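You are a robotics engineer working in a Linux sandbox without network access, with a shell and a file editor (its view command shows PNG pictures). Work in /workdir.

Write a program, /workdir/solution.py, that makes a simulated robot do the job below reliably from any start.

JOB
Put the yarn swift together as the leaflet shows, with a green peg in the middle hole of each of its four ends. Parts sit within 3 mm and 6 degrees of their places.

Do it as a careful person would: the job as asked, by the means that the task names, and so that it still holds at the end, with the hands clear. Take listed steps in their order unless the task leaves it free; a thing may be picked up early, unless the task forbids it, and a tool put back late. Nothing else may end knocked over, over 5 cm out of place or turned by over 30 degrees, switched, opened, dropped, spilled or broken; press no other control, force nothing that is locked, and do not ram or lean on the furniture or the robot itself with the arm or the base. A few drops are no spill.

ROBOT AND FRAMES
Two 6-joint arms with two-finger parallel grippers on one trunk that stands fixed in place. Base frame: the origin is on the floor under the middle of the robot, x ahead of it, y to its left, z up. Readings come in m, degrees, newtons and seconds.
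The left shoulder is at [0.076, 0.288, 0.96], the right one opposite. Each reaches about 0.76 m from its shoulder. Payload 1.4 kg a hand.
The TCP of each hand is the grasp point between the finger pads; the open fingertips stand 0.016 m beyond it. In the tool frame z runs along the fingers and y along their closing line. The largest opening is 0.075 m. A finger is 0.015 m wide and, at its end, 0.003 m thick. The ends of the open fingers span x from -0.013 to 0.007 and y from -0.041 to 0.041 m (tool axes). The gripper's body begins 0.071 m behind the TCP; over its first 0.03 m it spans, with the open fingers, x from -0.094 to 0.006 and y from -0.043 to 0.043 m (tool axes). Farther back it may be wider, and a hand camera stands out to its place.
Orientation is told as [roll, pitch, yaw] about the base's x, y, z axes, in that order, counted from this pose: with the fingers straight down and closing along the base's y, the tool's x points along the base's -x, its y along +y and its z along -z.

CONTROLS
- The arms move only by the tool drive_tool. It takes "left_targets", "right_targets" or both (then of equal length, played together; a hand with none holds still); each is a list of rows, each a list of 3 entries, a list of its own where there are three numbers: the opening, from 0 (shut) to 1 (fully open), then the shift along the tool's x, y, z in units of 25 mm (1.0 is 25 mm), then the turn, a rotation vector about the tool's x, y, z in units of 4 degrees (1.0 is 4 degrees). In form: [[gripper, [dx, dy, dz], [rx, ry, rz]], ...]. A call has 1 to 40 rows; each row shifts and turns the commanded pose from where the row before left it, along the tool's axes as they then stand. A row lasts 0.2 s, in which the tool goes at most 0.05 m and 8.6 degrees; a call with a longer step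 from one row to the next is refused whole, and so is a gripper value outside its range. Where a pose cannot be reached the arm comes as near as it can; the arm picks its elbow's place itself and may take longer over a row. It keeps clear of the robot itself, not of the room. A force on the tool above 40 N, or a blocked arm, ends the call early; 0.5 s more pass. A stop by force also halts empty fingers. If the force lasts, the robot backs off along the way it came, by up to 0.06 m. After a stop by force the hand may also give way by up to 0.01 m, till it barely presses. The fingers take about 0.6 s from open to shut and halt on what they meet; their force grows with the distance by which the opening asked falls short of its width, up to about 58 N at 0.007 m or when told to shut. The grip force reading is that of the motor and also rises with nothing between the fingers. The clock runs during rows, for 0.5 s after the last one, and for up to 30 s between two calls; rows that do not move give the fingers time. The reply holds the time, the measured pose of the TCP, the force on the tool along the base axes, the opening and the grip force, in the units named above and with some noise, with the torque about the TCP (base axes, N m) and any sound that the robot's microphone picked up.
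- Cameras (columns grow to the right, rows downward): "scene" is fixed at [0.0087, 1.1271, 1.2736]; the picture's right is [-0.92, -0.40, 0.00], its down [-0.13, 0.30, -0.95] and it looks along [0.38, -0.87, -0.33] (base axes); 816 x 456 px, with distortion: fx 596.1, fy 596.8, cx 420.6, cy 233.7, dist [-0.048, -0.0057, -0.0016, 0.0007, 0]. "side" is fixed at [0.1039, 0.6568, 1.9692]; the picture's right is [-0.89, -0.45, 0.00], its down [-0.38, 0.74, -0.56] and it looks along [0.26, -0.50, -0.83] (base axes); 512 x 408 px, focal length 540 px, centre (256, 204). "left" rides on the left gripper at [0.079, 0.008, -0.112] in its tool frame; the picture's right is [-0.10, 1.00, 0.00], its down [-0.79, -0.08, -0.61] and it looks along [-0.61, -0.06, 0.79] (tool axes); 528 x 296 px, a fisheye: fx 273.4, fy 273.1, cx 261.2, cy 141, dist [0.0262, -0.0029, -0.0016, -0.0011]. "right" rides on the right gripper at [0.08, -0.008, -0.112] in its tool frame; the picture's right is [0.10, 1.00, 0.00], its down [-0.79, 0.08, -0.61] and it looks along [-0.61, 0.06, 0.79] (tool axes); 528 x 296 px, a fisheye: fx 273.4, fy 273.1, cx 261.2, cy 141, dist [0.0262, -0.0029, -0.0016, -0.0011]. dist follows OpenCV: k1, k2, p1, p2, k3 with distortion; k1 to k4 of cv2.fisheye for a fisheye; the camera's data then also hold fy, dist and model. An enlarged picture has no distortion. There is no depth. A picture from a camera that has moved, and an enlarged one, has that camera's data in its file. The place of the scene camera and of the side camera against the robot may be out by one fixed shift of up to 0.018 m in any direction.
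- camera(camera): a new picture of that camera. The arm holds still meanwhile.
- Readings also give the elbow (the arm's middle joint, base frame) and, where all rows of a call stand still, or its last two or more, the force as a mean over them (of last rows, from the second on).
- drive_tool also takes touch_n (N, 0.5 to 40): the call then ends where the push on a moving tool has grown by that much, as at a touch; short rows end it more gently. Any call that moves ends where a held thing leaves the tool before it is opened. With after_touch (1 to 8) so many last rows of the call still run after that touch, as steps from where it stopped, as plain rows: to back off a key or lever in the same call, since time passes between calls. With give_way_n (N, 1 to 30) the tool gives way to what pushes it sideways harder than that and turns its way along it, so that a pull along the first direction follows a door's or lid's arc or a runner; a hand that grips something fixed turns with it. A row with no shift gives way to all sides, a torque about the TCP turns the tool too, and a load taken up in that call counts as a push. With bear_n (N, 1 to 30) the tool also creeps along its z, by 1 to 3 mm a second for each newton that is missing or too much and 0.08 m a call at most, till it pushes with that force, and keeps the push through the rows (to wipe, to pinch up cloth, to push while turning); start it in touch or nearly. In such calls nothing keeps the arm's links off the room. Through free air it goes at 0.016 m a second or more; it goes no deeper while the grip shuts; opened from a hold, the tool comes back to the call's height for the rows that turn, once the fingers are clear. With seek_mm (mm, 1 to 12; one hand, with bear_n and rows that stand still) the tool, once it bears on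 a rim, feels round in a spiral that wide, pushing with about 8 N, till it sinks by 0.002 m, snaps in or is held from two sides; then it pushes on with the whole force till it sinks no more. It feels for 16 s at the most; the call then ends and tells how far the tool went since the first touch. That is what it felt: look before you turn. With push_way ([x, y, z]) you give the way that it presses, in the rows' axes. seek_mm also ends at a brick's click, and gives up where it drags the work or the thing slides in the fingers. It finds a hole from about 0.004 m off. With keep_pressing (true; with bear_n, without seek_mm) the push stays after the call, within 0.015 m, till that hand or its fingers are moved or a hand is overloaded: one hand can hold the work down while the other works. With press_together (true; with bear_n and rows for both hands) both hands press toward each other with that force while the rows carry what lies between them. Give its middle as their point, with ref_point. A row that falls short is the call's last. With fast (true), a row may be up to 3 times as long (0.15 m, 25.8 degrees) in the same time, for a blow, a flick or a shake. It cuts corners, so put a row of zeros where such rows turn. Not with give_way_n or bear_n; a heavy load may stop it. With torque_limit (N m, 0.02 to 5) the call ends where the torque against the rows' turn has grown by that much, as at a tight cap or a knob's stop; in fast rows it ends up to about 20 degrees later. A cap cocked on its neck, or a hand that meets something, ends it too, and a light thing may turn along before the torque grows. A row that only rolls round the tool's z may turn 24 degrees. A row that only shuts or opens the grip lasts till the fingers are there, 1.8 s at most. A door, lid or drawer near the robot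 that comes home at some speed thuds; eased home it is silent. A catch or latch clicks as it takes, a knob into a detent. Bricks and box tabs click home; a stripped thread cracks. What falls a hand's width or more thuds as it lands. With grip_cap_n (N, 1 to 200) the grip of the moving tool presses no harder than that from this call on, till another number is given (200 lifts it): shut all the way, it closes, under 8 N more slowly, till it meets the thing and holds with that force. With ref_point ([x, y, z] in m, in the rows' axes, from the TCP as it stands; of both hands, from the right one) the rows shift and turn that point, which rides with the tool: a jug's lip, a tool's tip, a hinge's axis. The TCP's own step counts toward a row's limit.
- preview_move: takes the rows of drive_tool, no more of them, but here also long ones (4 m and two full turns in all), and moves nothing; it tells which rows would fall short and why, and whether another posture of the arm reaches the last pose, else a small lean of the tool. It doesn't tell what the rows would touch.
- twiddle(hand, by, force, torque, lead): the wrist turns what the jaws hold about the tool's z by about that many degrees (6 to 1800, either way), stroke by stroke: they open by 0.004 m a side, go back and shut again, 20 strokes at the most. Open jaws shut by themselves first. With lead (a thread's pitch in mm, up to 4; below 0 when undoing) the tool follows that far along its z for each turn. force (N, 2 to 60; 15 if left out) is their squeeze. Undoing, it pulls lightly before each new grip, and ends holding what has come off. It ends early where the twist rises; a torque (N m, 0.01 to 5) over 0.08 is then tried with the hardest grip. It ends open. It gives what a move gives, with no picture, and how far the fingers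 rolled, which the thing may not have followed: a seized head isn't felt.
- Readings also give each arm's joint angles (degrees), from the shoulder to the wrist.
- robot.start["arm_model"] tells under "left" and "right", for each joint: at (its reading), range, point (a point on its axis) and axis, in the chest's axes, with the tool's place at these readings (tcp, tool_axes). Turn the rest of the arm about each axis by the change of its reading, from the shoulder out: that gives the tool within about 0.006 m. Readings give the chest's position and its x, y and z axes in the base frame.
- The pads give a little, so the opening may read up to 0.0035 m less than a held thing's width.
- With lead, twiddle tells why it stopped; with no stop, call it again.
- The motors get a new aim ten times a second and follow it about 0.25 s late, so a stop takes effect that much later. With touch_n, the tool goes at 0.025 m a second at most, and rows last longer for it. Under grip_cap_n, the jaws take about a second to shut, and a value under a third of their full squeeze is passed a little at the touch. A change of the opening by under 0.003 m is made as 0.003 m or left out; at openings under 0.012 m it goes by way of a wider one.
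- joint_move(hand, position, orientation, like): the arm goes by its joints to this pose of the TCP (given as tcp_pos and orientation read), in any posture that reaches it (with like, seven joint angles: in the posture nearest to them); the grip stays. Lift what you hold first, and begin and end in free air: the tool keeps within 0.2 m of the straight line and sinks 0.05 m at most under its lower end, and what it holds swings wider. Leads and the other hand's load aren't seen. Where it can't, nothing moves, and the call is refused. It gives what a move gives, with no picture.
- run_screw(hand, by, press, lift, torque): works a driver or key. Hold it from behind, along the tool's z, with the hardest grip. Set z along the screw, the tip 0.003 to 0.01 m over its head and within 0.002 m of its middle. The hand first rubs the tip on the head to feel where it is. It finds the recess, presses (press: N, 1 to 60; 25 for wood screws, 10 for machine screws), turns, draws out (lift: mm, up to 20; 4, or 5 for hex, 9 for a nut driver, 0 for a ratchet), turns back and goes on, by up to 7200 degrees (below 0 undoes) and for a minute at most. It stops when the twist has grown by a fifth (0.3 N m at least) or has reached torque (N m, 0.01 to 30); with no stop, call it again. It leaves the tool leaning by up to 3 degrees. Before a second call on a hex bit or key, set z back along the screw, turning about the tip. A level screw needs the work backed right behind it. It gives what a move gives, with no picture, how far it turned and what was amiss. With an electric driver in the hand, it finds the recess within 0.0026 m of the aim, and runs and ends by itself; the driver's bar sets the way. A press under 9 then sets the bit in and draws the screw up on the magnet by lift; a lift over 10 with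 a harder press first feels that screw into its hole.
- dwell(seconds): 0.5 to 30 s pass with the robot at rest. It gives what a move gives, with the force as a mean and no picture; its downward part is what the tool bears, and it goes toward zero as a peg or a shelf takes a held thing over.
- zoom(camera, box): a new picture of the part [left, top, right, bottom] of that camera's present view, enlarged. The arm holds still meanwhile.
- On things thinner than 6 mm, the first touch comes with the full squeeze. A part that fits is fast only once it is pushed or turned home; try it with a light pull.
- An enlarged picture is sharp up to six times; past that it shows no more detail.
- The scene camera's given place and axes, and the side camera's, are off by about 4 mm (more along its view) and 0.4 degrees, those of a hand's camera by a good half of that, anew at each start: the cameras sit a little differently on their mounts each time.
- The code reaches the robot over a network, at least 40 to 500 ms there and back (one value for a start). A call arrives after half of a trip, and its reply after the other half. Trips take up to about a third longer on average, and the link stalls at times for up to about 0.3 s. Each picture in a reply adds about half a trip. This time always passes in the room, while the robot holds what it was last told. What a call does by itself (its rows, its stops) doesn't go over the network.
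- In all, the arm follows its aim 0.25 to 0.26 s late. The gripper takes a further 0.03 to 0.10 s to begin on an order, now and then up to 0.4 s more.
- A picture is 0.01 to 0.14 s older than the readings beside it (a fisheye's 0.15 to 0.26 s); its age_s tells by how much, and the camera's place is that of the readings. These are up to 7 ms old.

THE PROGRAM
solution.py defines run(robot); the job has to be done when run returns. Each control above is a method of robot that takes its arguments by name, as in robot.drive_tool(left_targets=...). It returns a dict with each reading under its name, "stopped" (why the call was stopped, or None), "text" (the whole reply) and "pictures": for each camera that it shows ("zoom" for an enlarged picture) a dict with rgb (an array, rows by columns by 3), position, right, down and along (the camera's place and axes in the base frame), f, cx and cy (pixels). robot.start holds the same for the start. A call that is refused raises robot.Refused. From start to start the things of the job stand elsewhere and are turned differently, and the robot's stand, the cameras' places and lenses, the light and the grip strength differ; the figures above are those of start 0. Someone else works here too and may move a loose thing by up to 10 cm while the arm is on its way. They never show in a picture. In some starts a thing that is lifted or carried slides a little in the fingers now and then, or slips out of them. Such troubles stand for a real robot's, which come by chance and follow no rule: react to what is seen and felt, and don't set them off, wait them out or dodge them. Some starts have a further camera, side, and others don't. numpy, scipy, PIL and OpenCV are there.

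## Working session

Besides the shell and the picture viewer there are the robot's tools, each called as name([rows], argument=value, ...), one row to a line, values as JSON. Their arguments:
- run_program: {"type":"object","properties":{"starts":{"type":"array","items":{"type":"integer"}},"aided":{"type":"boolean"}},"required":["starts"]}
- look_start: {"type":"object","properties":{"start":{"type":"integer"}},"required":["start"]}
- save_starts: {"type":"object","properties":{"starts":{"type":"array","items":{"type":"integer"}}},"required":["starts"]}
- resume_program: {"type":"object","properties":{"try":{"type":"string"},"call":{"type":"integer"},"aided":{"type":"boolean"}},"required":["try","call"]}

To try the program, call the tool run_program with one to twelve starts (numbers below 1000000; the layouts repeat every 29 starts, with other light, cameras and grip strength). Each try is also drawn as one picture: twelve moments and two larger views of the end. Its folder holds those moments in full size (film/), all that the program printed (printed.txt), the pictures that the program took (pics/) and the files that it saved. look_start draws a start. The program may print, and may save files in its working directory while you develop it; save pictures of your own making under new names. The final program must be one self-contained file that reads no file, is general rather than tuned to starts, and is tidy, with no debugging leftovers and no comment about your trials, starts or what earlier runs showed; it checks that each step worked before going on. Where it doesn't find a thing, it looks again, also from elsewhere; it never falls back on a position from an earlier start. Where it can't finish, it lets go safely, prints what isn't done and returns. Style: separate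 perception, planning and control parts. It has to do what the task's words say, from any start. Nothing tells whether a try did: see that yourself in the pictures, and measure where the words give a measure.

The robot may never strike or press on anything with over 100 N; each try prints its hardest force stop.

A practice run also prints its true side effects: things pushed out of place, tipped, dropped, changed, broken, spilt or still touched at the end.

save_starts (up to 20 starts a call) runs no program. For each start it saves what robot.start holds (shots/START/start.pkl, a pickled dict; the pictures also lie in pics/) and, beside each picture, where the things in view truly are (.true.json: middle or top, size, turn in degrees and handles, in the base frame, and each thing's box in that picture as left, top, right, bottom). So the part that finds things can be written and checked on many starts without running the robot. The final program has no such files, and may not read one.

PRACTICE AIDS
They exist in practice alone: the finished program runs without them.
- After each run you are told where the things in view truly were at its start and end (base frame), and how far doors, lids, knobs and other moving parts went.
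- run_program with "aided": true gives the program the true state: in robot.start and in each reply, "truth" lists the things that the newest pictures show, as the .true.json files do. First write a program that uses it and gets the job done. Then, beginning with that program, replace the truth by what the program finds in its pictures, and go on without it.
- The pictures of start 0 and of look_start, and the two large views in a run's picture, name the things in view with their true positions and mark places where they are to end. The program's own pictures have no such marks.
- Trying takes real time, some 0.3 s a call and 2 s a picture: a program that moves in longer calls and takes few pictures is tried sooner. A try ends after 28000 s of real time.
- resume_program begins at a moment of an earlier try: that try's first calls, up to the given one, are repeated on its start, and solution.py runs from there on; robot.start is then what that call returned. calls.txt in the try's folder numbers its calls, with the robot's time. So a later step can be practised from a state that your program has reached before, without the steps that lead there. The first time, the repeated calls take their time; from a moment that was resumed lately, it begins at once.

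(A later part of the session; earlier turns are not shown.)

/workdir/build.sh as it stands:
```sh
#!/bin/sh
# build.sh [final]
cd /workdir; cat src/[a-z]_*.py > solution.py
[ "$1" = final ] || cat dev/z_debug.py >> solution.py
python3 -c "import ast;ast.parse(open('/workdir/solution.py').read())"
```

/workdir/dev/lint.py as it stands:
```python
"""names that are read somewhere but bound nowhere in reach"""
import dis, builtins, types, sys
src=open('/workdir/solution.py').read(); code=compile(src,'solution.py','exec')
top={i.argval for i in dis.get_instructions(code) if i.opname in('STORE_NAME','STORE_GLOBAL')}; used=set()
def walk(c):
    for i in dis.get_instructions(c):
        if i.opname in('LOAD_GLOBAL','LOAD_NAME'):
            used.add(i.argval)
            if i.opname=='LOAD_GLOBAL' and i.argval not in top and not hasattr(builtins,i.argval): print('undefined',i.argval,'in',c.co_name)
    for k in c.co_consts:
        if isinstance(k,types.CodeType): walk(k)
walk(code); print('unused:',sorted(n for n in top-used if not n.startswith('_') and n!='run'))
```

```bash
        self.reckoning = Reckoning(self.arms, self.scene)
        self.hand = None    # the hand at work; the other one waits aside
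        self.load = None
        self.lost = {}      # where things were last known to be before they went missing

    def travel(self, goal):
        hand, load, points = self.hand, self.load, np.zeros((0, 3))
        if load:
            points = carry(load.pose, self.scene.things[load.name].shape.edges["point"][::3])
        hand.move(*plan_route(hand.arm, hand.pose, goal, hand.opening, points, self.scene.obstacles(load and load.name)))

    def park(self):
        if self.hand:
            self.travel(level(0.24, 0.34 * SIDES[self.hand.side], TABLE + 0.28) @ pointing(10))
        self.hand = None

    def use(self, side):
        if self.hand is not self.hands[side]:
            self.park()
            self.hand = self.hands[side]
        return self.hand

    def look(self, view=WIDE_VIEW, unsure=(), missing=(), swift_lost=False):
        """Takes a picture, updates the scene and the arms' models; returns the names seen."""
        scene, hand, load = self.scene, self.hand, self.load
        picture = hand.picture(self.reckoning, view)
        if load:
            shape = scene.things[load.name].shape
            doubt = spread((0.4, 1), 0.5, (0.7, 1.5), 0.7 if shape.boxes else 0.01)
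            scene.things[load.name] = Item(shape, picture.tool @ load.pose, doubt, True, inverse(load.pose)[:3, 3])
        sighting = Sighting(picture, scene)
        if swift_lost:
            sighting.find_swift()
        new = [name for name in missing if sighting.discover(name)]
        scene.things.update(sighting.items)
        guesses = {name: scene.expected(name) for name, item in scene.things.items() if name in new
                   or name not in BOARDS and picture.remoteness(item.place) < max(0.55, 1.2 * item.remoteness)}
        for name in unsure:
            guess = scene.expected(name)
            guesses[name] = replace(guess, spread=spread(3, 3, 3, 3 if guess.shape.boxes else 0.01))
        for name in [*new, *unsure]:
            if name not in scene.built:
                self.reckoning.forget(name)
        sighting.confirm(guesses, unsure)
        self.reckoning.learn(hand.arm, hand.read, sighting.picture.tool, sighting.items, guesses)
        motion = hand.pose @ inverse(sighting.picture.tool)
        scene.update({name: item.moved(motion) for name, item in sighting.items.items()}, unsure)
        if load and load.name in sighting.items:
            load.pose = inverse(hand.pose) @ scene.things[load.name].pose
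        return set(sighting.items)

    def missing(self):
        return [name for name in SHAPES if name not in self.scene.things]

    def survey(self, least=0):
        """Looks the table over with both hands until every thing is found."""
        views = itertools.product((0, 35, -35), SURVEY_POINTS, ("right", "left"))
        for count, (swing, (x, y), side) in enumerate(views):
            if count >= least and not self.missing():
                return
            hand = self.use(side)
            self.travel(overview(hand.arm, (x, y * SIDES[side]), swing))
            self.look(missing=self.missing())
        raise Unfinished("could not find the " + ", ".join(self.missing()))

    def lose(self, name, place):
        self.scene.built.pop(name, None)
        self.scene.things.pop(name)
        self.lost[name] = place

    def search(self, name):
        """Looks for a thing that is no longer where it was: nearby first, then all over."""
        for swing in (0, 40, -40):
            self.travel(overview(self.hand.arm, self.lost[name], swing, distance=0.4))
            if name in self.look(missing=[name]):
                return
        self.survey()

    def search_swift(self, unsure=()):
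        """Finds the swift again after it was shifted or its arms have spun; returns the names seen."""
        scene = self.scene
        wanted = [name for name in (*FEET, *ARMS) if name in scene.built and name not in unsure]
        for swing in (0, 30, -30, 60, -60):
            self.travel(overview(self.hand.arm, scene.swift[:3, 3], swing))
            for swift_lost in (False, True):
                before = scene.swift, scene.spin
                seen = self.look(unsure=unsure, swift_lost=swift_lost)
                if wanted[-1] in seen and len(seen & set(wanted)) >= min(2, len(wanted)):
                    return seen
                scene.swift, scene.spin = before
                scene.arrange(scene.built)
        raise Unfinished("could not find the swift")


# ======================================================================================
# The job
# ======================================================================================

@dataclass
class Step:
    """A part and where it belongs."""
    name: str
    place: np.ndarray   # the part's final pose, in the frame of its host
    host: str           # the part that it goes into; None for the swift's axis or the table
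    gate: float         # its height over that place where it meets the pin or the hole


@dataclass
class Misfit:
    """How a part stands to its seat."""
    height: float
    miss: np.ndarray    # of its leading end from the seat's axis, along the room's x and y
    lean: float
    twist: float

    @classmethod
    def of(cls, item, seat):
        local = inverse(seat) @ item.pose
        end = carry(local, (0, 0, -TENON_LENGTH * (item.shape is PEG))) * (1, 1, 0)
        return cls(local[2, 3], (seat[:3, :3] @ end)[:2], lean_of(local),
                   abs(wrap(yaw_of(local), 180)) if item.shape.boxes else 0.0)


class Builder(Workplace):
    """Takes the parts one by one and fits them."""

    def seat(self, step):
        """The part's place on its host as that was last seen."""
        return (self.scene.things[step.host].pose if step.host else self.scene.swift) @ step.place

    def level_seat(self, step, turned=0.0):
        """The part's place with the swift at rest, and its arms turned on by this much."""
        swift = self.scene.swift
        rest = self.scene.place_of(step.host) if step.host else swift
        return swift @ turn("z", turned) @ inverse(swift) @ rest @ step.place

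    def seats(self, step):
        """Where the hand has to bring the part: a peg also turns the arms back square."""
        return [self.level_seat(step, turned) for turned in (0.0, -self.scene.spin)[:1 + (step.name in PEGS)]]

    def tool_at(self, seat, height):
        """The tool pose that holds the load this high over the seat."""
        return seat @ turn("z", self.load.plan.seat_spin) @ shift(z=height) @ inverse(self.load.pose)

    # ---- taking and letting go

    def reach_for(self, name, plan):
        """Brings the open fingers round the part, looking before every step."""
        hand, grip, things = self.use(plan.side), plan.grip, self.scene.things
        things[name] = replace(things[name], pose=things[name].pose @ turn("z", plan.spin))
        clear = grip.depth + 0.012
        hand.set_opening(grip.opening)
        self.travel(raised(things[name].pose @ grip.tool, clear + 0.04))
        for count in range(14):
            if name not in self.look():
                hand.move(raised(hand.pose, clear))
                self.lose(name, things[name].place)
                raise Mishap(f"the {name} is not where it was")
            grasp = things[name].pose @ grip.tool
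            off = (hand.pose - grasp)[:3, 3]
            aside, angle = np.hypot(*off[:2]), apart(hand.pose, grasp)[1]
            if np.linalg.norm(off) < 0.0018 + 0.0001 * count and angle < 2:
                return
            if aside > 0.015 and off[2] < clear - 0.005:
                hand.nudge(raised(hand.pose, clear - off[2]))
            lined_up = off[2] < clear + 0.01 and aside < 0.0045 and angle < 4
            hand.nudge(raised(grasp, 0.0 if lined_up else clear))
        raise Mishap(f"the hand did not get to the {name}")

    def take(self, name, plan, lift):
        self.reach_for(name, plan)
        hand, things = self.hand, self.scene.things
        load = Load(name, plan, inverse(hand.pose) @ things[name].pose, hand.pose)
        hand.set_opening(0.0)
        if abs(hand.opening - plan.grip.width) > 0.005:
            hand.set_opening(plan.grip.opening)
            raise Mishap(f"the fingers did not close on the {name}")
        self.load = load
        if things[name].shape is SEATED_PEG:
            things[name] = replace(things[name], shape=PEG)
        if lift:
            hand.move(raised(hand.pose, 0.04), pace=0.008)
        self.watch_load()
        offset = carry(load.pose, plan.grip.tool[:3, 3])[1]
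        hand.recentre(offset)
        load.pose = shift(y=-offset) @ load.pose

    def holds(self):
        return self.hand.opening > self.load.plan.grip.width - 0.008

    def watch_load(self, view=WIDE_VIEW):
        """Looks at the held part and what is around it; returns the names seen."""
        seen = self.holds() and (self.look(view) or set())
        if not seen or self.load.name not in seen:
            raise Mishap(f"the {self.load.name} has slipped")
        return seen

    def let_go(self):
        hand, name, grip, things = self.hand, self.load.name, self.load.plan.grip, self.scene.things
        shape = things[name].shape
        things[name] = Item(SEATED_PEG if shape is PEG else shape, hand.pose @ self.load.pose)
        self.load = None
        hand.set_opening(grip.opening)
        hand.move(raised(hand.pose, grip.depth + 0.04), pace=0.012)

    # ---- fitting

    def measure(self, step, close=True):
        """The held part's misfit, from one picture that shows both the part and its seat."""
        view = WIDE_VIEW
        if close and step.name in PEGS:
            around = carry(self.seat(step), corners((-0.04, -0.04, 0), (0.04, 0.04, 0)))
            view = self.hand.view_of(np.r_[around, carry(self.hand.pose @ self.load.pose, [(0, 0, PEG_LENGTH + 0.005)])])
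        for view in (view, WIDE_VIEW):
            if self.watch_load(view) & ({step.host} if step.host else set(FEET)):
                return Misfit.of(self.scene.things[step.name], self.seat(step))
        raise SwiftLost("the swift is not where it was")

    def approach(self, step):
        """Brings the held part near its seat, to where the camera has a free view of the pin or hole."""
        load, scene = self.load, self.scene
        shape = scene.things[step.name].shape
        load.plan.seat_spin = best_spin(self.hand.arm, self.seats(step), load.plan.grip, grips_for(shape)[1],
                                        scene.besides(step.name))[1]
        if step.name in PEGS:
            self.travel(self.tool_at(self.level_seat(step), step.gate + PEG_LENGTH + 0.015))
            return self.measure(step, close=False)
        poses = [self.tool_at(self.seat(step), step.gate + 0.025) @ shift(y=aside)
                 for aside in ((0.04, -0.04) if step.gate else (0.0,))]
        self.travel(max(poses, key=lambda pose: min(self.hand.arm.margin(pose), 1000 * nearest_gap(
            carry(pose @ load.pose, shape.edges["point"]), scene.besides(step.name, *BOARDS, *scene.built)))))
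        return self.measure(step)

    def hover(self, step, aim, misfit):
        """Brings the held part to rest just over its gate, with its leading end at the aim."""
        for count in range(20):
            height = misfit.height - step.gate
            off = np.linalg.norm(misfit.miss - aim)
            if 0.0015 < height < 0.007 and off < 0.0006 + 0.0001 * count and max(misfit.lean, misfit.twist) < 1.5:
                return
            goal = max(0.0045, 0.25 * height, min(0.012, 0.5 * off))
            self.hand.nudge(shift(*aim) @ self.tool_at(self.level_seat(step), step.gate + goal), pace=0.013)
            misfit = self.measure(step)
        raise Mishap(f"the hand did not come to rest over the {step.name}'s place")

    def dive(self, step, aim):
        """Lowers the hovering part and coaxes it down the bevel; returns how it stands then."""
        push, goal, touching, stalled, last = aim, -0.004, False, 0, np.inf
        for _ in range(8):
            self.hand.nudge(shift(*push) @ self.tool_at(self.seat(step), step.gate + goal), pace=0.015, touching=touching)
            misfit = self.measure(step)
            height, off = misfit.height - step.gate, misfit.miss - aim
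            touching, on_flat = height < 0.0012, height > -0.0005
            stalled, last = (stalled + 1) * (touching and height > last - 0.0003), height
            if height < -0.0055 or on_flat and (stalled or np.linalg.norm(off) > 0.002) or stalled > 2:
                break
            push, goal = (push - off, height - 0.005) if touching else (aim, -0.004)
        return misfit

    def thread(self, step, misfit):
        """Gets the held part started on the pin or in its hole."""
        aim = np.zeros(2)
        for _ in range(10):
            self.hover(step, aim, misfit)
            misfit = self.dive(step, aim)
            height, off = misfit.height - step.gate, np.linalg.norm(misfit.miss)
            if height < -0.0055:
                return
            if -0.0005 < height < 0.0012:   # on the flat, so it is farther off than the bevel is wide
                aim = 0.7 * aim - 0.6 * unit(misfit.miss) * max(0.0, PIN_BEVEL + 0.0005 - off)
            self.hand.nudge(raised(self.hand.pose, 0.009 - min(height, 0.0)), touching=height < 0.0012)
            misfit = self.measure(step)
        raise Unfinished(f"the {step.name} would not go in")

    def sink(self, step):
        """Lowers the held part the rest of the way along the pin and presses it home."""
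        height = Misfit.of(self.scene.things[step.name], self.seat(step)).height
        for _ in range(8):
            self.hand.nudge(self.tool_at(self.seat(step), max(height - 0.022, -0.003)), touching=True)
            if height < 0.019:
                self.hand.press(self.seat(step)[:3, 3], 3.5)
            height = self.measure(step).height
            if height < 0.002:
                return

    def ease_in(self, step):
        """Lowers a peg home and turns the arms square with it, ending without weight on them."""
        force = 3.0
        for _ in range(24):
            height = self.measure(step).height
            above = Misfit.of(self.scene.things[step.name], self.level_seat(step)).height
            if height < 0.0015 and above > -0.0008 and abs(self.scene.spin) < 1.5:
                return
            if height > 0.0015 and above < height - 0.002:      # it sticks, and the arm gives way
                self.hand.press(self.seat(step)[:3, 3], force)
                force = min(1.5 * force, 15.0)
            turned = -np.clip(self.scene.spin, -8, 8) * (height < 0.004)
            self.hand.nudge(self.tool_at(self.level_seat(step, turned), max(0.0004, 0.3 * above - 0.001)), pace=0.005)

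    def set_down(self, seat):
        """Sets the held part on the table."""
        self.travel(self.tool_at(seat, 0.03))
        for _ in range(6):
            self.watch_load()
            height = self.scene.things[self.load.name].place[2] - seat[2, 3]
            if height < 0.0015:
                return
            self.hand.nudge(self.tool_at(seat, 0.004 if height > 0.015 else -0.003))

    def deliver(self, step):
        """Fits the held part, lets go of it and checks that it sits."""
        scene, name = self.scene, step.name
        if not step.gate:
            self.set_down(self.seat(step))
        else:
            if not self.is_started(step):
                self.thread(step, self.approach(step))
            (self.ease_in if name in PEGS else self.sink)(step)
        self.let_go()
        if not step.gate:
            if name not in self.look(unsure=[name]):
                self.lose(name, scene.things[name].place)
            return
        scene.built[name] = scene.built.get(step.host, np.eye(4)) @ step.place
        self.inspect([step])

    def is_started(self, step):
        """Whether the part is on the pin or in its hole."""
        misfit = Misfit.of(self.scene.things[step.name], self.seat(step))
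        return misfit.height < step.gate - 0.004 and misfit.height > -0.004 and np.linalg.norm(misfit.miss) < 0.005

    def sits(self, step):
        misfit = Misfit.of(self.scene.things[step.name], self.seat(step))
        if not step.gate:
            return abs(misfit.height) < 0.004 and np.linalg.norm(misfit.miss) < 0.01 and misfit.lean < 3
        return abs(misfit.height) < 0.0025 and np.linalg.norm(misfit.miss) < 0.003 and misfit.lean < 4.5

    def inspect(self, steps):
        """Looks at parts that should be in place, and strikes off those that are not."""
        scene, names = self.scene, [step.name for step in steps]
        seen = self.look(unsure=names)
        if not all(step.name in seen and seen & {step.host or "base", step.host or "cross foot"} - {step.name}
                   and self.sits(step) for step in steps):
            self.hand.wait(3.0)
            seen = self.search_swift(unsure=names)
        for step in steps:
            if step.name not in seen:
                self.lose(step.name, scene.things[step.name].place)
            elif not self.sits(step):
                del scene.built[step.name]

    def recover(self):
        """After a mishap: notes a part that has left the fingers, and gets the hand clear."""
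        hand, load = self.hand, self.load
        if load and not self.holds():
            self.load = None
            self.lose(load.name, (hand.pose @ load.pose)[:3, 3])
            hand.set_opening(load.plan.grip.opening)
        hand.move(raised(hand.pose, max(0.0, TABLE + 0.16 - hand.pose[2, 3])), pace=0.012)

    def perform(self, step):
        """Goes on with a part from however things stand, until it is in its place."""
        name, scene, swift_lost = step.name, self.scene, False
        for _ in range(10):
            try:
                if swift_lost:
                    self.search_swift()
                    swift_lost = False
                if not self.load:
                    if name in self.missing():
                        self.search(name)
                    if name in scene.built or not step.gate and self.sits(step):
                        return
                    plan = plan_transfer(self.arms, scene.things[name], self.seats(step), scene.besides(name))
                    if plan is None:
                        raise Unfinished(f"the {name} is out of reach")
                    self.take(name, plan, lift=not self.is_started(step))
                self.deliver(step)
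            except Mishap as mishap:
                print(f"Trying again: {mishap}.")
                swift_lost |= isinstance(mishap, SwiftLost)
                self.recover()
        raise Unfinished(f"the {name} does not sit in its place")

    # ---- the leaflet's steps

    def peg_steps(self):
        """The pegs, nearest first, each with a hole, farthest from their board first."""
        scene, things = self.scene, self.scene.things
        rack = np.mean([things[name].place for name in PEGS], axis=0)
        holes = [(arm, shift(way * PEG_HOLE, 0, BAR_HEIGHT / 2)) for arm in ARMS for way in (-1, 1)]
        holes.sort(key=lambda hole: -np.linalg.norm((scene.place_of(hole[0]) @ hole[1])[:3, 3] - rack))
        pegs = sorted(PEGS, key=lambda name: np.linalg.norm(things[name].place - scene.swift[:3, 3]))
        return [Step(name, hole, arm, TENON_LENGTH) for name, (arm, hole) in zip(pegs, holes)]

    def set_base(self):
        scene = self.scene
        scene.swift = plan_site(self.arms, scene)
        self.perform(Step("base", np.eye(4), None, 0.0))
        base = scene.things["base"]
        scene.swift = level(*base.place[:2], TABLE + BAR_HEIGHT / 2, yaw_of(base.pose))
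        scene.built["base"] = np.eye(4)

    def build(self):
        scene = self.scene
        if not scene.built:
            for side in SIDES:
                self.use(side)
            self.survey(least=4)
            self.set_base()
        self.perform(Step("cross foot", turn("z", 90), None, PIN_TOP))
        self.perform(Step("disc", shift(z=DISC_SEAT), None, PIN_TOP - BAR_HEIGHT / 2))
        self.perform(Step("lower arm", shift(z=ARM_SEAT), None, PIN_TOP - ARM_SEAT + BAR_HEIGHT / 2))
        self.perform(Step("upper arm", turn("z", 90), "lower arm", PIN_TOP - ARM_SEAT))
        steps = self.steps = getattr(self, "steps", None) or self.peg_steps()
        for _ in range(6):
            for step in steps:
                self.perform(step)
            self.travel(overview(self.hand.arm, scene.swift[:3, 3], distance=0.4))
            self.inspect(steps)
            if abs(scene.spin) > 3:
                scene.built.pop(steps[-1].name, None)
            if all(name in scene.built for name in PEGS):
                return
        raise Unfinished("the pegs do not stay in their places")

    def withdraw(self):
        """Puts back whatever the hand still holds, and parks it."""
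        if self.load:
            self.travel(raised(self.load.origin, 0.03))
            self.hand.nudge(self.load.origin)
            self.let_go()
        self.park()


def run(robot):
    builder = Builder(robot)
    try:
        builder.build()
        print("The yarn swift is together.")
    except (Unfinished, Mishap, robot.Refused) as reason:
        print(f"Not finished: {reason}.")
    try:
        builder.withdraw()
    except (Mishap, robot.Refused) as reason:
        print(f"The hands are not parked: {reason}.")
E
python3 - <<'E'
p='/workdir/src/d_control.py'; s=open(p).read()
s=s.replace('''class Hand:''','''class SwiftLost(Mishap):
    """The swift is not where it was last seen."""


class Hand:''')
open(p,'w').write(s)
E
cat > dev/z_debug.py <<'E'


# ---- development tracing (not part of the final program)
import pickle as _pickle, time as _time, traceback as _tb, io as _io, base64 as _b64, zlib as _zl
_LOG = open("trace.txt", "w")
_REC, _LOOKS = [], {}
_STATE = dict(call=0, t=0.0, last={})
def _p(*a): print(*a, file=_LOG, flush=True)
def _f(v, n=1): return "[" + " ".join(f"{x:.{n}f}" for x in np.ravel(v)) + "]"
def _d(a, b):
    e = untwist(inverse(a) @ b); return _f(e[:3] * 1000) + _f(np.degrees(e[3:]))
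class _Robot:
    def __init__(self, robot): self._r, self.start, self.Refused = robot, robot.start, robot.Refused
    def __getattr__(self, name):
        def call(**kw):
            r = getattr(self._r, name)(**kw)
            _STATE["call"] += 1; _STATE["t"] = r.get("time_s", _STATE["t"]); _STATE["last"] = r
            keep = {k: v for k, v in r.items() if k not in ("pictures", "text", "arm_model")}
            keep["pictures"] = {c: {k: v for k, v in p.items() if k != "rgb"} for c, p in (r.get("pictures") or {}).items()}
            _REC.append((name, kw, keep))
            for line in r.get("text", "").splitlines():
                if "sound" in line or "heard" in line or "stopped" in line or "short" in line: _p("   !!", _STATE["call"], line[:200])
            return r
        return call
def _dumps(obj):
    names = {id(v): k for k, v in globals().items() if isinstance(v, Shape) or isinstance(v, type) and v.__module__ == Shape.__module__}
    class P(_pickle.Pickler):
        def persistent_id(s, o): return "robot" if isinstance(o, _Robot) else names.get(id(o))
    f = _io.BytesIO(); P(f, 4).dump(obj); return _zl.compress(f.getvalue())
def _loads(blob, robot):
    class U(_pickle.Unpickler):
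        def persistent_load(s, k): return robot if k == "robot" else globals()[k]
    return U(_io.BytesIO(_zl.decompress(blob))).load()
def _wrap(cls, name, before=None, after=None):
    inner = getattr(cls, name)
    def outer(self, *a, **k):
        if before: before(self, *a, **k)
        out = inner(self, *a, **k)
        if after: after(self, out, *a, **k)
        return out
    setattr(cls, name, outer)
_SHORT = {"one board": "B1", "other board": "B2", "base": "ba", "cross foot": "ft", "lower arm": "lo", "upper arm": "up", "disc": "di",
          "first peg": "p1", "second peg": "p2", "third peg": "p3", "fourth peg": "p4"}
_TRUE = {"base": "swift base", "cross foot": "dark cross foot", "disc": "bearing disc", "lower arm": "swift arm", "upper arm": "swift arm"}
def _off(name, item):
    c = [t["centre"][:2] for t in _STATE["last"].get("truth") or [] if t["name"].endswith(_TRUE.get(name) or ("yarn peg" if "peg" in name else "board"))]
    return min((item.place[:2] - np.array(x) for x in c), key=np.linalg.norm) * 1000 if c else None
def _mis(self, step):
    m = Misfit.of(self.scene.things[step.name], self.seat(step))
    return f"h{1000 * m.height:.1f} m{_f(1000 * (turn('z', 180 - yaw_of(self.hand.pose))[:2, :2] @ m.miss))} l{m.lean:.1f} t{m.twist:.1f}"
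def _looked(self, seen, *a, **k):
    th, step = self.scene.things, _STATE.get("step")
    s = " ".join(f"{_SHORT.get(n, n)}{min(99, th[n].support * 100):.0f}" for n in th if n in seen)
    offs = [o for o in (_off(n, th[n]) for n in seen) if o is not None]
    if offs: s += " W" + _f(np.median(offs, axis=0), 0)
    if step and step.name in seen and self.scene.swift is not None:
        if self.load or k.get("unsure"): s += " " + _mis(self, step)
        if self.load and step.name in PEGS: s += f" above{1000 * Misfit.of(th[step.name], self.level_seat(step)).height:.1f}"
        if self.load and apart(self.load.pose, inverse(self.load.plan.grip.tool))[1] > 2.5: s += " hand" + _d(inverse(self.load.plan.grip.tool), self.load.pose)
        if not self.load and not k.get("unsure") and "plan" in _STATE: s += " grasp" + _d(th[step.name].pose, self.hand.pose @ inverse(_STATE["plan"].grip.tool))
    if "lower arm" in self.scene.built and abs(self.scene.spin) > 1: s += f" spin{self.scene.spin:.1f}"
    if k.get("swift_lost"): s += " SWIFT" + _f(self.scene.swift[:2, 3], 3) + f"y{yaw_of(self.scene.swift):.0f}"
    if k.get("missing"):
        s += "\n      " + " ".join(f"{_SHORT[n]}{_f(th[n].place, 3)}y{yaw_of(th[n].pose):.0f}l{lean_of(th[n].pose):.1f}" for n in k["missing"] if n in th)
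    _p(f"  #{_STATE['call']} {self.hand.side[0]} {s}")
def _looking(self, *a, **k): _LOOKS[_STATE["call"] + 1] = _dumps((self, a, k, _STATE.get("step")))
_wrap(Workplace, "look", before=_looking, after=_looked)
def _taking(self, name, plan, *a, **k):
    _STATE["plan"] = plan
    _p(f"TAKE {name} #{_STATE['call']} t={_STATE['t']} {plan.side} tilt {lean_of(plan.grip.tool):.0f} x{plan.grip.tool[0,3]*1000:.0f} spins {plan.spin} {plan.seat_spin} cost {plan.cost:.0f} at {_f(self.scene.things[name].place, 3)}")
_wrap(Builder, "take", before=_taking)
def _performing(self, step):
    _STATE.update(step=step); _STATE.pop("plan", None)
    if step.name not in self.scene.built:
        _LOOKS[-_STATE["call"]] = _dumps((self, (), {}, step))
        _p(f"STEP {step.name} #{_STATE['call']} seat {_f(self.seat(step)[:3,3],3)} yaw {yaw_of(self.seat(step)):.0f} errors", *[_f(a.errors[:6]) for a in self.arms])
_wrap(Builder, "perform", before=_performing)
for _n in ("search", "search_swift", "survey", "dive", "sink", "ease_in", "let_go", "recover", "lose"):
    _wrap(Builder, _n, before=lambda self, *a, _n=_n, **k: _p("   >", _n, *[_f(1000 * x) if isinstance(x, np.ndarray) else x for x in a if not isinstance(x, Step)]))
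_wrap(Hand, "press", after=lambda self, out, point, force: _p(f"    press {force:.0f}"))
_wrap(Hand, "nudge", after=lambda self, out, *a, **k: _p(f"     nudge err{_f((self.pose - a[-1])[:3, 3] * 1000)} lag{_f(self.lag[:3] * 1000)} F{_f(_STATE['last'][self.side + '_force'], 0)} w{self.opening*1000:.1f}"))
_wrap(Hand, "set_opening", after=lambda self, out, o: _p(f"     jaw {o*1000:.0f} -> {self.opening*1000:.1f}"))
def print(*a, _print=print, **k):
    _print(*a, **k)
    if "file" not in k: _p("SAID", *a)
_run, _RESUME = run, None
def run(robot):
    t0 = _time.time(); wrapped = _Robot(robot)
    if _RESUME:
        state = _loads(_b64.b64decode(_RESUME), wrapped)[0]
        Builder.__init__ = lambda self, robot: vars(self).update(vars(state))
    try: _run(wrapped)
    except Exception:
        _p(_tb.format_exc()); raise
    finally:
        _p(f"END real {_time.time() - t0:.0f}s cpu {_time.process_time():.0f}s calls {_STATE['call']}")
        _pickle.dump(dict(start=robot.start, calls=_REC, looks=_LOOKS), open("rec.pkl", "wb"))
E
cat > dev/resume.py <<'E'
"""resume.py RUNFOLDER CALL : builds solution.py so that it goes on from the state after that call of the run (a step's start, or the call before a look)"""
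import sys, pickle, base64, subprocess
L=pickle.load(open(f'/workdir/runs/{sys.argv[1]}/rec.pkl','rb'))['looks']; n=int(sys.argv[2])
subprocess.run('/workdir/build.sh')
open('/workdir/solution.py','a').write('_RESUME = %r\n'%base64.b64encode(L[-n] if -n in L else L[n+1]).decode())
E
cp dev/relook.py dev/relook_old.py
python3 - <<'E'
p='/workdir/dev/relook.py'; s=open(p).read()
a=s.index('    def builder(s,n):'); b=s.index('    def truth(s,n)')
s=s[:a]+'''    def builder(s,n):
        import io,zlib
        s.n=n
        class U(pickle.Unpickler):
            def persistent_load(u,k): return s if k=='robot' else globals()[k]
        b,a,k,step=U(io.BytesIO(zlib.decompress(s.looks[n]))).load()
        return b,dict(args=a,kw=k,step=step)
    def look(s,n,**over):
        """(builder, seen, fits, picture)"""
        b,L=s.builder(n); G=fit.__globals__; inner=G['fit']; fits=[]; pics=[]
        def spy(picture,items,others=()):
            r=inner(picture,items,others); fits.append((picture,items,others,r)); return r
        G['fit']=spy; take=b.hand.picture; b.hand.picture=lambda *a:(pics.append(take(*a)),pics[0])[1]
        try: seen=b.look(*L['args'],**{**L['kw'],**over})
        finally: G['fit']=inner
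        return b,seen,fits,pics[0].moved(b.hand.pose@inverse(pics[0].tool))
'''+s[b:]
open(p,'w').write(s)
E
sed -i 's/grep -v -E "^ +(nudge|jaw|errors)"/grep -v -E "^ +(nudge|jaw)"/' dev/tr.sh
./build.sh; python3 dev/lint.py
```

```text
unused: []
```

```bash
cd /workdir && ls && wc -l src/*.py dev/z_debug.py && ./build.sh && python3 dev/lint.py
```

```text
bak
build.sh
dev
pics
runs
shots
solution.py
src
start0
summ.py
  392 src/a_geometry.py
  718 src/b_perception.py
  174 src/c_planning.py
  121 src/d_control.py
  469 src/e_job.py
   97 dev/z_debug.py
 1971 total
unused: []
```

```bash
cd /workdir && cat src/e_job.py
```

```text
SURVEY_POINTS = [(0.47, 0.3), (0.5, 0.08), (0.64, 0.3), (0.38, 0.26), (0.62, 0.05), (0.7, 0.4), (0.38, 0.0)]


class Unfinished(Exception):
    """The job cannot be taken any further."""


@dataclass
class Load:
    """What the working hand holds."""
    name: str
    plan: Transfer
    pose: np.ndarray    # in the tool frame
    origin: np.ndarray  # the tool's pose when it took the part


class Workplace:
    """The two hands, what they know of the table, and their ways of moving and looking about."""

    def __init__(self, robot):
        self.hands = {side: Hand(robot, side) for side in SIDES}
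        self.arms = [hand.arm for hand in self.hands.values()]
        self.scene = Scene()
        self.reckoning = Reckoning(self.arms, self.scene)
        self.hand = None    # the hand at work; the other one waits aside
        self.load = None
        self.lost = {}      # where things were last known to be before they went missing

    def travel(self, goal):
        hand, load, points = self.hand, self.load, np.zeros((0, 3))
        if load:
            points = carry(load.pose, self.scene.things[load.name].shape.edges["point"][::3])
        hand.move(*plan_route(hand.arm, hand.pose, goal, hand.opening, points, self.scene.obstacles(load and load.name)))

    def park(self):
        if self.hand:
            self.travel(level(0.24, 0.34 * SIDES[self.hand.side], TABLE + 0.28) @ pointing(10))
        self.hand = None

    def use(self, side):
        if self.hand is not self.hands[side]:
            self.park()
            self.hand = self.hands[side]
        return self.hand

    def look(self, view=WIDE_VIEW, unsure=(), missing=(), swift_lost=False):
        """Takes a picture, updates the scene and the arms' models; returns the names seen."""
        scene, hand, load = self.scene, self.hand, self.load
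        picture = hand.picture(self.reckoning, view)
        if load:
            shape = scene.things[load.name].shape
            doubt = spread((0.4, 1), 0.5, (0.7, 1.5), 0.7 if shape.boxes else 0.01)
            scene.things[load.name] = Item(shape, picture.tool @ load.pose, doubt, True, inverse(load.pose)[:3, 3])
        sighting = Sighting(picture, scene)
        if swift_lost:
            sighting.find_swift()
        new = [name for name in missing if sighting.discover(name)]
        scene.things.update(sighting.items)
        guesses = {name: scene.expected(name) for name, item in scene.things.items() if name in new
                   or name not in BOARDS and picture.remoteness(item.place) < max(0.55, 1.2 * item.remoteness)}
        for name in unsure:
            guess = scene.expected(name)
            guesses[name] = replace(guess, spread=spread(3, 3, 3, 3 if guess.shape.boxes else 0.01))
        for name in [*new, *unsure]:
            if name not in scene.built:
                self.reckoning.forget(name)
        sighting.confirm(guesses, unsure)
        self.reckoning.learn(hand.arm, hand.read, sighting.picture.tool, sighting.items, guesses)
        motion = hand.pose @ inverse(sighting.picture.tool)
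        scene.update({name: item.moved(motion) for name, item in sighting.items.items()}, unsure)
        if load and load.name in sighting.items:
            load.pose = inverse(hand.pose) @ scene.things[load.name].pose
        return set(sighting.items)

    def missing(self):
        return [name for name in SHAPES if name not in self.scene.things]

    def survey(self, least=0):
        """Looks the table over with both hands until every thing is found."""
        views = itertools.product((0, 35, -35), SURVEY_POINTS, ("right", "left"))
        for count, (swing, (x, y), side) in enumerate(views):
            if count >= least and not self.missing():
                return
            hand = self.use(side)
            self.travel(overview(hand.arm, (x, y * SIDES[side]), swing))
            self.look(missing=self.missing())
        raise Unfinished("could not find the " + ", ".join(self.missing()))

    def lose(self, name, place):
        self.scene.built.pop(name, None)
        self.scene.things.pop(name)
        self.lost[name] = place

    def search(self, name):
        """Looks for a thing that is no longer where it was: nearby first, then all over."""
        for swing in (0, 40, -40):
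            self.travel(overview(self.hand.arm, self.lost[name], swing, distance=0.4))
            if name in self.look(missing=[name]):
                return
        self.survey()

    def search_swift(self, unsure=()):
        """Finds the swift again after it was shifted or its arms have spun; returns the names seen."""
        scene = self.scene
        wanted = [name for name in (*FEET, *ARMS) if name in scene.built and name not in unsure]
        for swing in (0, 30, -30, 60, -60):
            self.travel(overview(self.hand.arm, scene.swift[:3, 3], swing))
            for swift_lost in (False, True):
                before = scene.swift, scene.spin
                seen = self.look(unsure=unsure, swift_lost=swift_lost)
                if wanted[-1] in seen and len(seen & set(wanted)) >= min(2, len(wanted)):
                    return seen
                scene.swift, scene.spin = before
                scene.arrange(scene.built)
        raise Unfinished("could not find the swift")


# ======================================================================================
# The job
# ======================================================================================

@dataclass
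class Step:
    """A part and where it belongs."""
    name: str
    place: np.ndarray   # the part's final pose, in the frame of its host
    host: str           # the part that it goes into; None for the swift's axis or the table
    gate: float         # its height over that place where it meets the pin or the hole


@dataclass
class Misfit:
    """How a part stands to its seat."""
    height: float
    miss: np.ndarray    # of its leading end from the seat's axis, along the room's x and y
    lean: float
    twist: float

    @classmethod
    def of(cls, item, seat):
        local = inverse(seat) @ item.pose
        end = carry(local, (0, 0, -TENON_LENGTH * (item.shape is PEG))) * (1, 1, 0)
        return cls(local[2, 3], (seat[:3, :3] @ end)[:2], lean_of(local),
                   abs(wrap(yaw_of(local), 180)) if item.shape.boxes else 0.0)


class Builder(Workplace):
    """Takes the parts one by one and fits them."""

    def seat(self, step):
        """The part's place on its host as that was last seen."""
        return (self.scene.things[step.host].pose if step.host else self.scene.swift) @ step.place

    def level_seat(self, step, turned=0.0):
        """The part's place with the swift at rest, and its arms turned on by this much."""
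        swift = self.scene.swift
        rest = self.scene.place_of(step.host) if step.host else swift
        return swift @ turn("z", turned) @ inverse(swift) @ rest @ step.place

    def seats(self, step):
        """Where the hand has to bring the part: a peg also turns the arms back square."""
        return [self.level_seat(step, turned) for turned in (0.0, -self.scene.spin)[:1 + (step.name in PEGS)]]

    def tool_at(self, seat, height):
        """The tool pose that holds the load this high over the seat."""
        return seat @ turn("z", self.load.plan.seat_spin) @ shift(z=height) @ inverse(self.load.pose)

    # ---- taking and letting go

    def reach_for(self, name, plan):
        """Brings the open fingers round the part, looking before every step."""
        hand, grip, things = self.use(plan.side), plan.grip, self.scene.things
        things[name] = replace(things[name], pose=things[name].pose @ turn("z", plan.spin))
        clear = grip.depth + 0.012
        hand.set_opening(grip.opening)
        self.travel(raised(things[name].pose @ grip.tool, clear + 0.04))
        for count in range(14):
            if name not in self.look():
                hand.move(raised(hand.pose, clear))
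                self.lose(name, things[name].place)
                raise Mishap(f"the {name} is not where it was")
            grasp = things[name].pose @ grip.tool
            off = (hand.pose - grasp)[:3, 3]
            aside, angle = np.hypot(*off[:2]), apart(hand.pose, grasp)[1]
            if np.linalg.norm(off) < 0.0018 + 0.0001 * count and angle < 2:
                return
            if aside > 0.015 and off[2] < clear - 0.005:
                hand.nudge(raised(hand.pose, clear - off[2]))
            lined_up = off[2] < clear + 0.01 and aside < 0.0045 and angle < 4
            hand.nudge(raised(grasp, 0.0 if lined_up else clear))
        raise Mishap(f"the hand did not get to the {name}")

    def take(self, name, plan, lift):
        self.reach_for(name, plan)
        hand, things = self.hand, self.scene.things
        load = Load(name, plan, inverse(hand.pose) @ things[name].pose, hand.pose)
        hand.set_opening(0.0)
        if abs(hand.opening - plan.grip.width) > 0.005:
            hand.set_opening(plan.grip.opening)
            raise Mishap(f"the fingers did not close on the {name}")
        self.load = load
        if things[name].shape is SEATED_PEG:
            things[name] = replace(things[name], shape=PEG)
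        if lift:
            hand.move(raised(hand.pose, 0.04), pace=0.008)
        self.watch_load()
        offset = carry(load.pose, plan.grip.tool[:3, 3])[1]
        hand.recentre(offset)
        load.pose = shift(y=-offset) @ load.pose

    def holds(self):
        return self.hand.opening > self.load.plan.grip.width - 0.008

    def watch_load(self, view=WIDE_VIEW):
        """Looks at the held part and what is around it; returns the names seen."""
        seen = self.holds() and (self.look(view) or set())
        if not seen or self.load.name not in seen:
            raise Mishap(f"the {self.load.name} has slipped")
        return seen

    def let_go(self):
        hand, name, grip, things = self.hand, self.load.name, self.load.plan.grip, self.scene.things
        shape = things[name].shape
        things[name] = Item(SEATED_PEG if shape is PEG else shape, hand.pose @ self.load.pose)
        self.load = None
        hand.set_opening(grip.opening)
        hand.move(raised(hand.pose, grip.depth + 0.04), pace=0.012)

    # ---- fitting

    def measure(self, step, close=True):
        """The held part's misfit, from one picture that shows both the part and its seat."""
        view = WIDE_VIEW
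        if close and step.name in PEGS:
            around = carry(self.seat(step), corners((-0.04, -0.04, 0), (0.04, 0.04, 0)))
            view = self.hand.view_of(np.r_[around, carry(self.hand.pose @ self.load.pose, [(0, 0, PEG_LENGTH + 0.005)])])
        for view in (view, WIDE_VIEW):
            if self.watch_load(view) & ({step.host} if step.host else set(FEET)):
                return Misfit.of(self.scene.things[step.name], self.seat(step))
        raise SwiftLost("the swift is not where it was")

    def approach(self, step):
        """Brings the held part near its seat, to where the camera has a free view of the pin or hole."""
        load, scene = self.load, self.scene
        shape = scene.things[step.name].shape
        load.plan.seat_spin = best_spin(self.hand.arm, self.seats(step), load.plan.grip, grips_for(shape)[1],
                                        scene.besides(step.name))[1]
        if step.name in PEGS:
            self.travel(self.tool_at(self.level_seat(step), step.gate + PEG_LENGTH + 0.015))
            return self.measure(step, close=False)
        poses = [self.tool_at(self.seat(step), step.gate + 0.025) @ shift(y=aside)
                 for aside in ((0.04, -0.04) if step.gate else (0.0,))]
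        self.travel(max(poses, key=lambda pose: min(self.hand.arm.margin(pose), 1000 * nearest_gap(
            carry(pose @ load.pose, shape.edges["point"]), scene.besides(step.name, *BOARDS, *scene.built)))))
        return self.measure(step)

    def hover(self, step, aim, misfit):
        """Brings the held part to rest just over its gate, with its leading end at the aim."""
        for count in range(20):
            height = misfit.height - step.gate
            off = np.linalg.norm(misfit.miss - aim)
            if 0.0015 < height < 0.007 and off < 0.0006 + 0.0001 * count and max(misfit.lean, misfit.twist) < 1.5:
                return
            goal = max(0.0045, 0.25 * height, min(0.012, 0.5 * off))
            self.hand.nudge(shift(*aim) @ self.tool_at(self.level_seat(step), step.gate + goal), pace=0.013)
            misfit = self.measure(step)
        raise Mishap(f"the hand did not come to rest over the {step.name}'s place")

    def dive(self, step, aim):
        """Lowers the hovering part and coaxes it down the bevel; returns how it stands then."""
        push, goal, touching, stalled, last = aim, -0.004, False, 0, np.inf
        for _ in range(8):
            self.hand.nudge(shift(*push) @ self.tool_at(self.seat(step), step.gate + goal), pace=0.015, touching=touching)
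            misfit = self.measure(step)
            height, off = misfit.height - step.gate, misfit.miss - aim
            touching, on_flat = height < 0.0012, height > -0.0005
            stalled, last = (stalled + 1) * (touching and height > last - 0.0003), height
            if height < -0.0055 or on_flat and (stalled or np.linalg.norm(off) > 0.002) or stalled > 2:
                break
            push, goal = (push - off, height - 0.005) if touching else (aim, -0.004)
        return misfit

    def thread(self, step, misfit):
        """Gets the held part started on the pin or in its hole."""
        aim = np.zeros(2)
        for _ in range(10):
            self.hover(step, aim, misfit)
            misfit = self.dive(step, aim)
            height, off = misfit.height - step.gate, np.linalg.norm(misfit.miss)
            if height < -0.0055:
                return
            if -0.0005 < height < 0.0012:   # on the flat, so it is farther off than the bevel is wide
                aim = 0.7 * aim - 0.6 * unit(misfit.miss) * max(0.0, PIN_BEVEL + 0.0005 - off)
            self.hand.nudge(raised(self.hand.pose, 0.009 - min(height, 0.0)), touching=height < 0.0012)
            misfit = self.measure(step)
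        raise Unfinished(f"the {step.name} would not go in")

    def sink(self, step):
        """Lowers the held part the rest of the way along the pin and presses it home."""
        height = Misfit.of(self.scene.things[step.name], self.seat(step)).height
        for _ in range(8):
            self.hand.nudge(self.tool_at(self.seat(step), max(height - 0.022, -0.003)), touching=True)
            if height < 0.019:
                self.hand.press(self.seat(step)[:3, 3], 3.5)
            height = self.measure(step).height
            if height < 0.002:
                return

    def ease_in(self, step):
        """Lowers a peg home and turns the arms square with it, ending without weight on them."""
        force = 3.0
        for _ in range(24):
            height = self.measure(step).height
            above = Misfit.of(self.scene.things[step.name], self.level_seat(step)).height
            if height < 0.0015 and above > -0.0008 and abs(self.scene.spin) < 1.5:
                return
            if height > 0.0015 and above < height - 0.002:      # it sticks, and the arm gives way
                self.hand.press(self.seat(step)[:3, 3], force)
                force = min(1.5 * force, 15.0)
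            turned = -np.clip(self.scene.spin, -8, 8) * (height < 0.004)
            self.hand.nudge(self.tool_at(self.level_seat(step, turned), max(0.0004, 0.3 * above - 0.001)), pace=0.005)

    def set_down(self, seat):
        """Sets the held part on the table."""
        self.travel(self.tool_at(seat, 0.03))
        for _ in range(6):
            self.watch_load()
            height = self.scene.things[self.load.name].place[2] - seat[2, 3]
            if height < 0.0015:
                return
            self.hand.nudge(self.tool_at(seat, 0.004 if height > 0.015 else -0.003))

    def deliver(self, step):
        """Fits the held part, lets go of it and checks that it sits."""
        scene, name = self.scene, step.name
        if not step.gate:
            self.set_down(self.seat(step))
        else:
            if not self.is_started(step):
                self.thread(step, self.approach(step))
            (self.ease_in if name in PEGS else self.sink)(step)
        self.let_go()
        if not step.gate:
            if name not in self.look(unsure=[name]):
                self.lose(name, scene.things[name].place)
            return
        scene.built[name] = scene.built.get(step.host, np.eye(4)) @ step.place
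        self.inspect([step])

    def is_started(self, step):
        """Whether the part is on the pin or in its hole."""
        misfit = Misfit.of(self.scene.things[step.name], self.seat(step))
        return misfit.height < step.gate - 0.004 and misfit.height > -0.004 and np.linalg.norm(misfit.miss) < 0.005

    def sits(self, step):
        misfit = Misfit.of(self.scene.things[step.name], self.seat(step))
        if not step.gate:
            return abs(misfit.height) < 0.004 and np.linalg.norm(misfit.miss) < 0.01 and misfit.lean < 3
        return abs(misfit.height) < 0.0025 and np.linalg.norm(misfit.miss) < 0.003 and misfit.lean < 4.5

    def inspect(self, steps):
        """Looks at parts that should be in place, and strikes off those that are not."""
        scene, names = self.scene, [step.name for step in steps]
        seen = self.look(unsure=names)
        if not all(step.name in seen and seen & {step.host or "base", step.host or "cross foot"} - {step.name}
                   and self.sits(step) for step in steps):
            self.hand.wait(3.0)
            seen = self.search_swift(unsure=names)
        for step in steps:
            if step.name not in seen:
                self.lose(step.name, scene.things[step.name].place)
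            elif not self.sits(step):
                del scene.built[step.name]

    def recover(self):
        """After a mishap: notes a part that has left the fingers, and gets the hand clear."""
        hand, load = self.hand, self.load
        if load and not self.holds():
            self.load = None
            self.lose(load.name, (hand.pose @ load.pose)[:3, 3])
            hand.set_opening(load.plan.grip.opening)
        hand.move(raised(hand.pose, max(0.0, TABLE + 0.16 - hand.pose[2, 3])), pace=0.012)

    def perform(self, step):
        """Goes on with a part from however things stand, until it is in its place."""
        name, scene, swift_lost = step.name, self.scene, False
        for _ in range(10):
            try:
                if swift_lost:
                    self.search_swift()
                    swift_lost = False
                if not self.load:
                    if name in self.missing():
                        self.search(name)
                    if name in scene.built or not step.gate and self.sits(step):
                        return
                    plan = plan_transfer(self.arms, scene.things[name], self.seats(step), scene.besides(name))
                    if plan is None:
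                        raise Unfinished(f"the {name} is out of reach")
                    self.take(name, plan, lift=not self.is_started(step))
                self.deliver(step)
            except Mishap as mishap:
                print(f"Trying again: {mishap}.")
                swift_lost |= isinstance(mishap, SwiftLost)
                self.recover()
        raise Unfinished(f"the {name} does not sit in its place")

    # ---- the leaflet's steps

    def peg_steps(self):
        """The pegs, nearest first, each with a hole, farthest from their board first."""
        scene, things = self.scene, self.scene.things
        rack = np.mean([things[name].place for name in PEGS], axis=0)
        holes = [(arm, shift(way * PEG_HOLE, 0, BAR_HEIGHT / 2)) for arm in ARMS for way in (-1, 1)]
        holes.sort(key=lambda hole: -np.linalg.norm((scene.place_of(hole[0]) @ hole[1])[:3, 3] - rack))
        pegs = sorted(PEGS, key=lambda name: np.linalg.norm(things[name].place - scene.swift[:3, 3]))
        return [Step(name, hole, arm, TENON_LENGTH) for name, (arm, hole) in zip(pegs, holes)]

    def set_base(self):
        scene = self.scene
        scene.swift = plan_site(self.arms, scene)
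        self.perform(Step("base", np.eye(4), None, 0.0))
        base = scene.things["base"]
        scene.swift = level(*base.place[:2], TABLE + BAR_HEIGHT / 2, yaw_of(base.pose))
        scene.built["base"] = np.eye(4)

    def build(self):
        scene = self.scene
        if not scene.built:
            for side in SIDES:
                self.use(side)
            self.survey(least=4)
            self.set_base()
        self.perform(Step("cross foot", turn("z", 90), None, PIN_TOP))
        self.perform(Step("disc", shift(z=DISC_SEAT), None, PIN_TOP - BAR_HEIGHT / 2))
        self.perform(Step("lower arm", shift(z=ARM_SEAT), None, PIN_TOP - ARM_SEAT + BAR_HEIGHT / 2))
        self.perform(Step("upper arm", turn("z", 90), "lower arm", PIN_TOP - ARM_SEAT))
        steps = self.steps = getattr(self, "steps", None) or self.peg_steps()
        for _ in range(6):
            for step in steps:
                self.perform(step)
            self.travel(overview(self.hand.arm, scene.swift[:3, 3], distance=0.4))
            self.inspect(steps)
            if abs(scene.spin) > 3:
                scene.built.pop(steps[-1].name, None)
            if all(name in scene.built for name in PEGS):
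                return
        raise Unfinished("the pegs do not stay in their places")

    def withdraw(self):
        """Puts back whatever the hand still holds, and parks it."""
        if self.load:
            self.travel(raised(self.load.origin, 0.03))
            self.hand.nudge(self.load.origin)
            self.let_go()
        self.park()


def run(robot):
    builder = Builder(robot)
    try:
        builder.build()
        print("The yarn swift is together.")
    except (Unfinished, Mishap, robot.Refused) as reason:
        print(f"Not finished: {reason}.")
    try:
        builder.withdraw()
    except (Mishap, robot.Refused) as reason:
        print(f"The hands are not parked: {reason}.")
```

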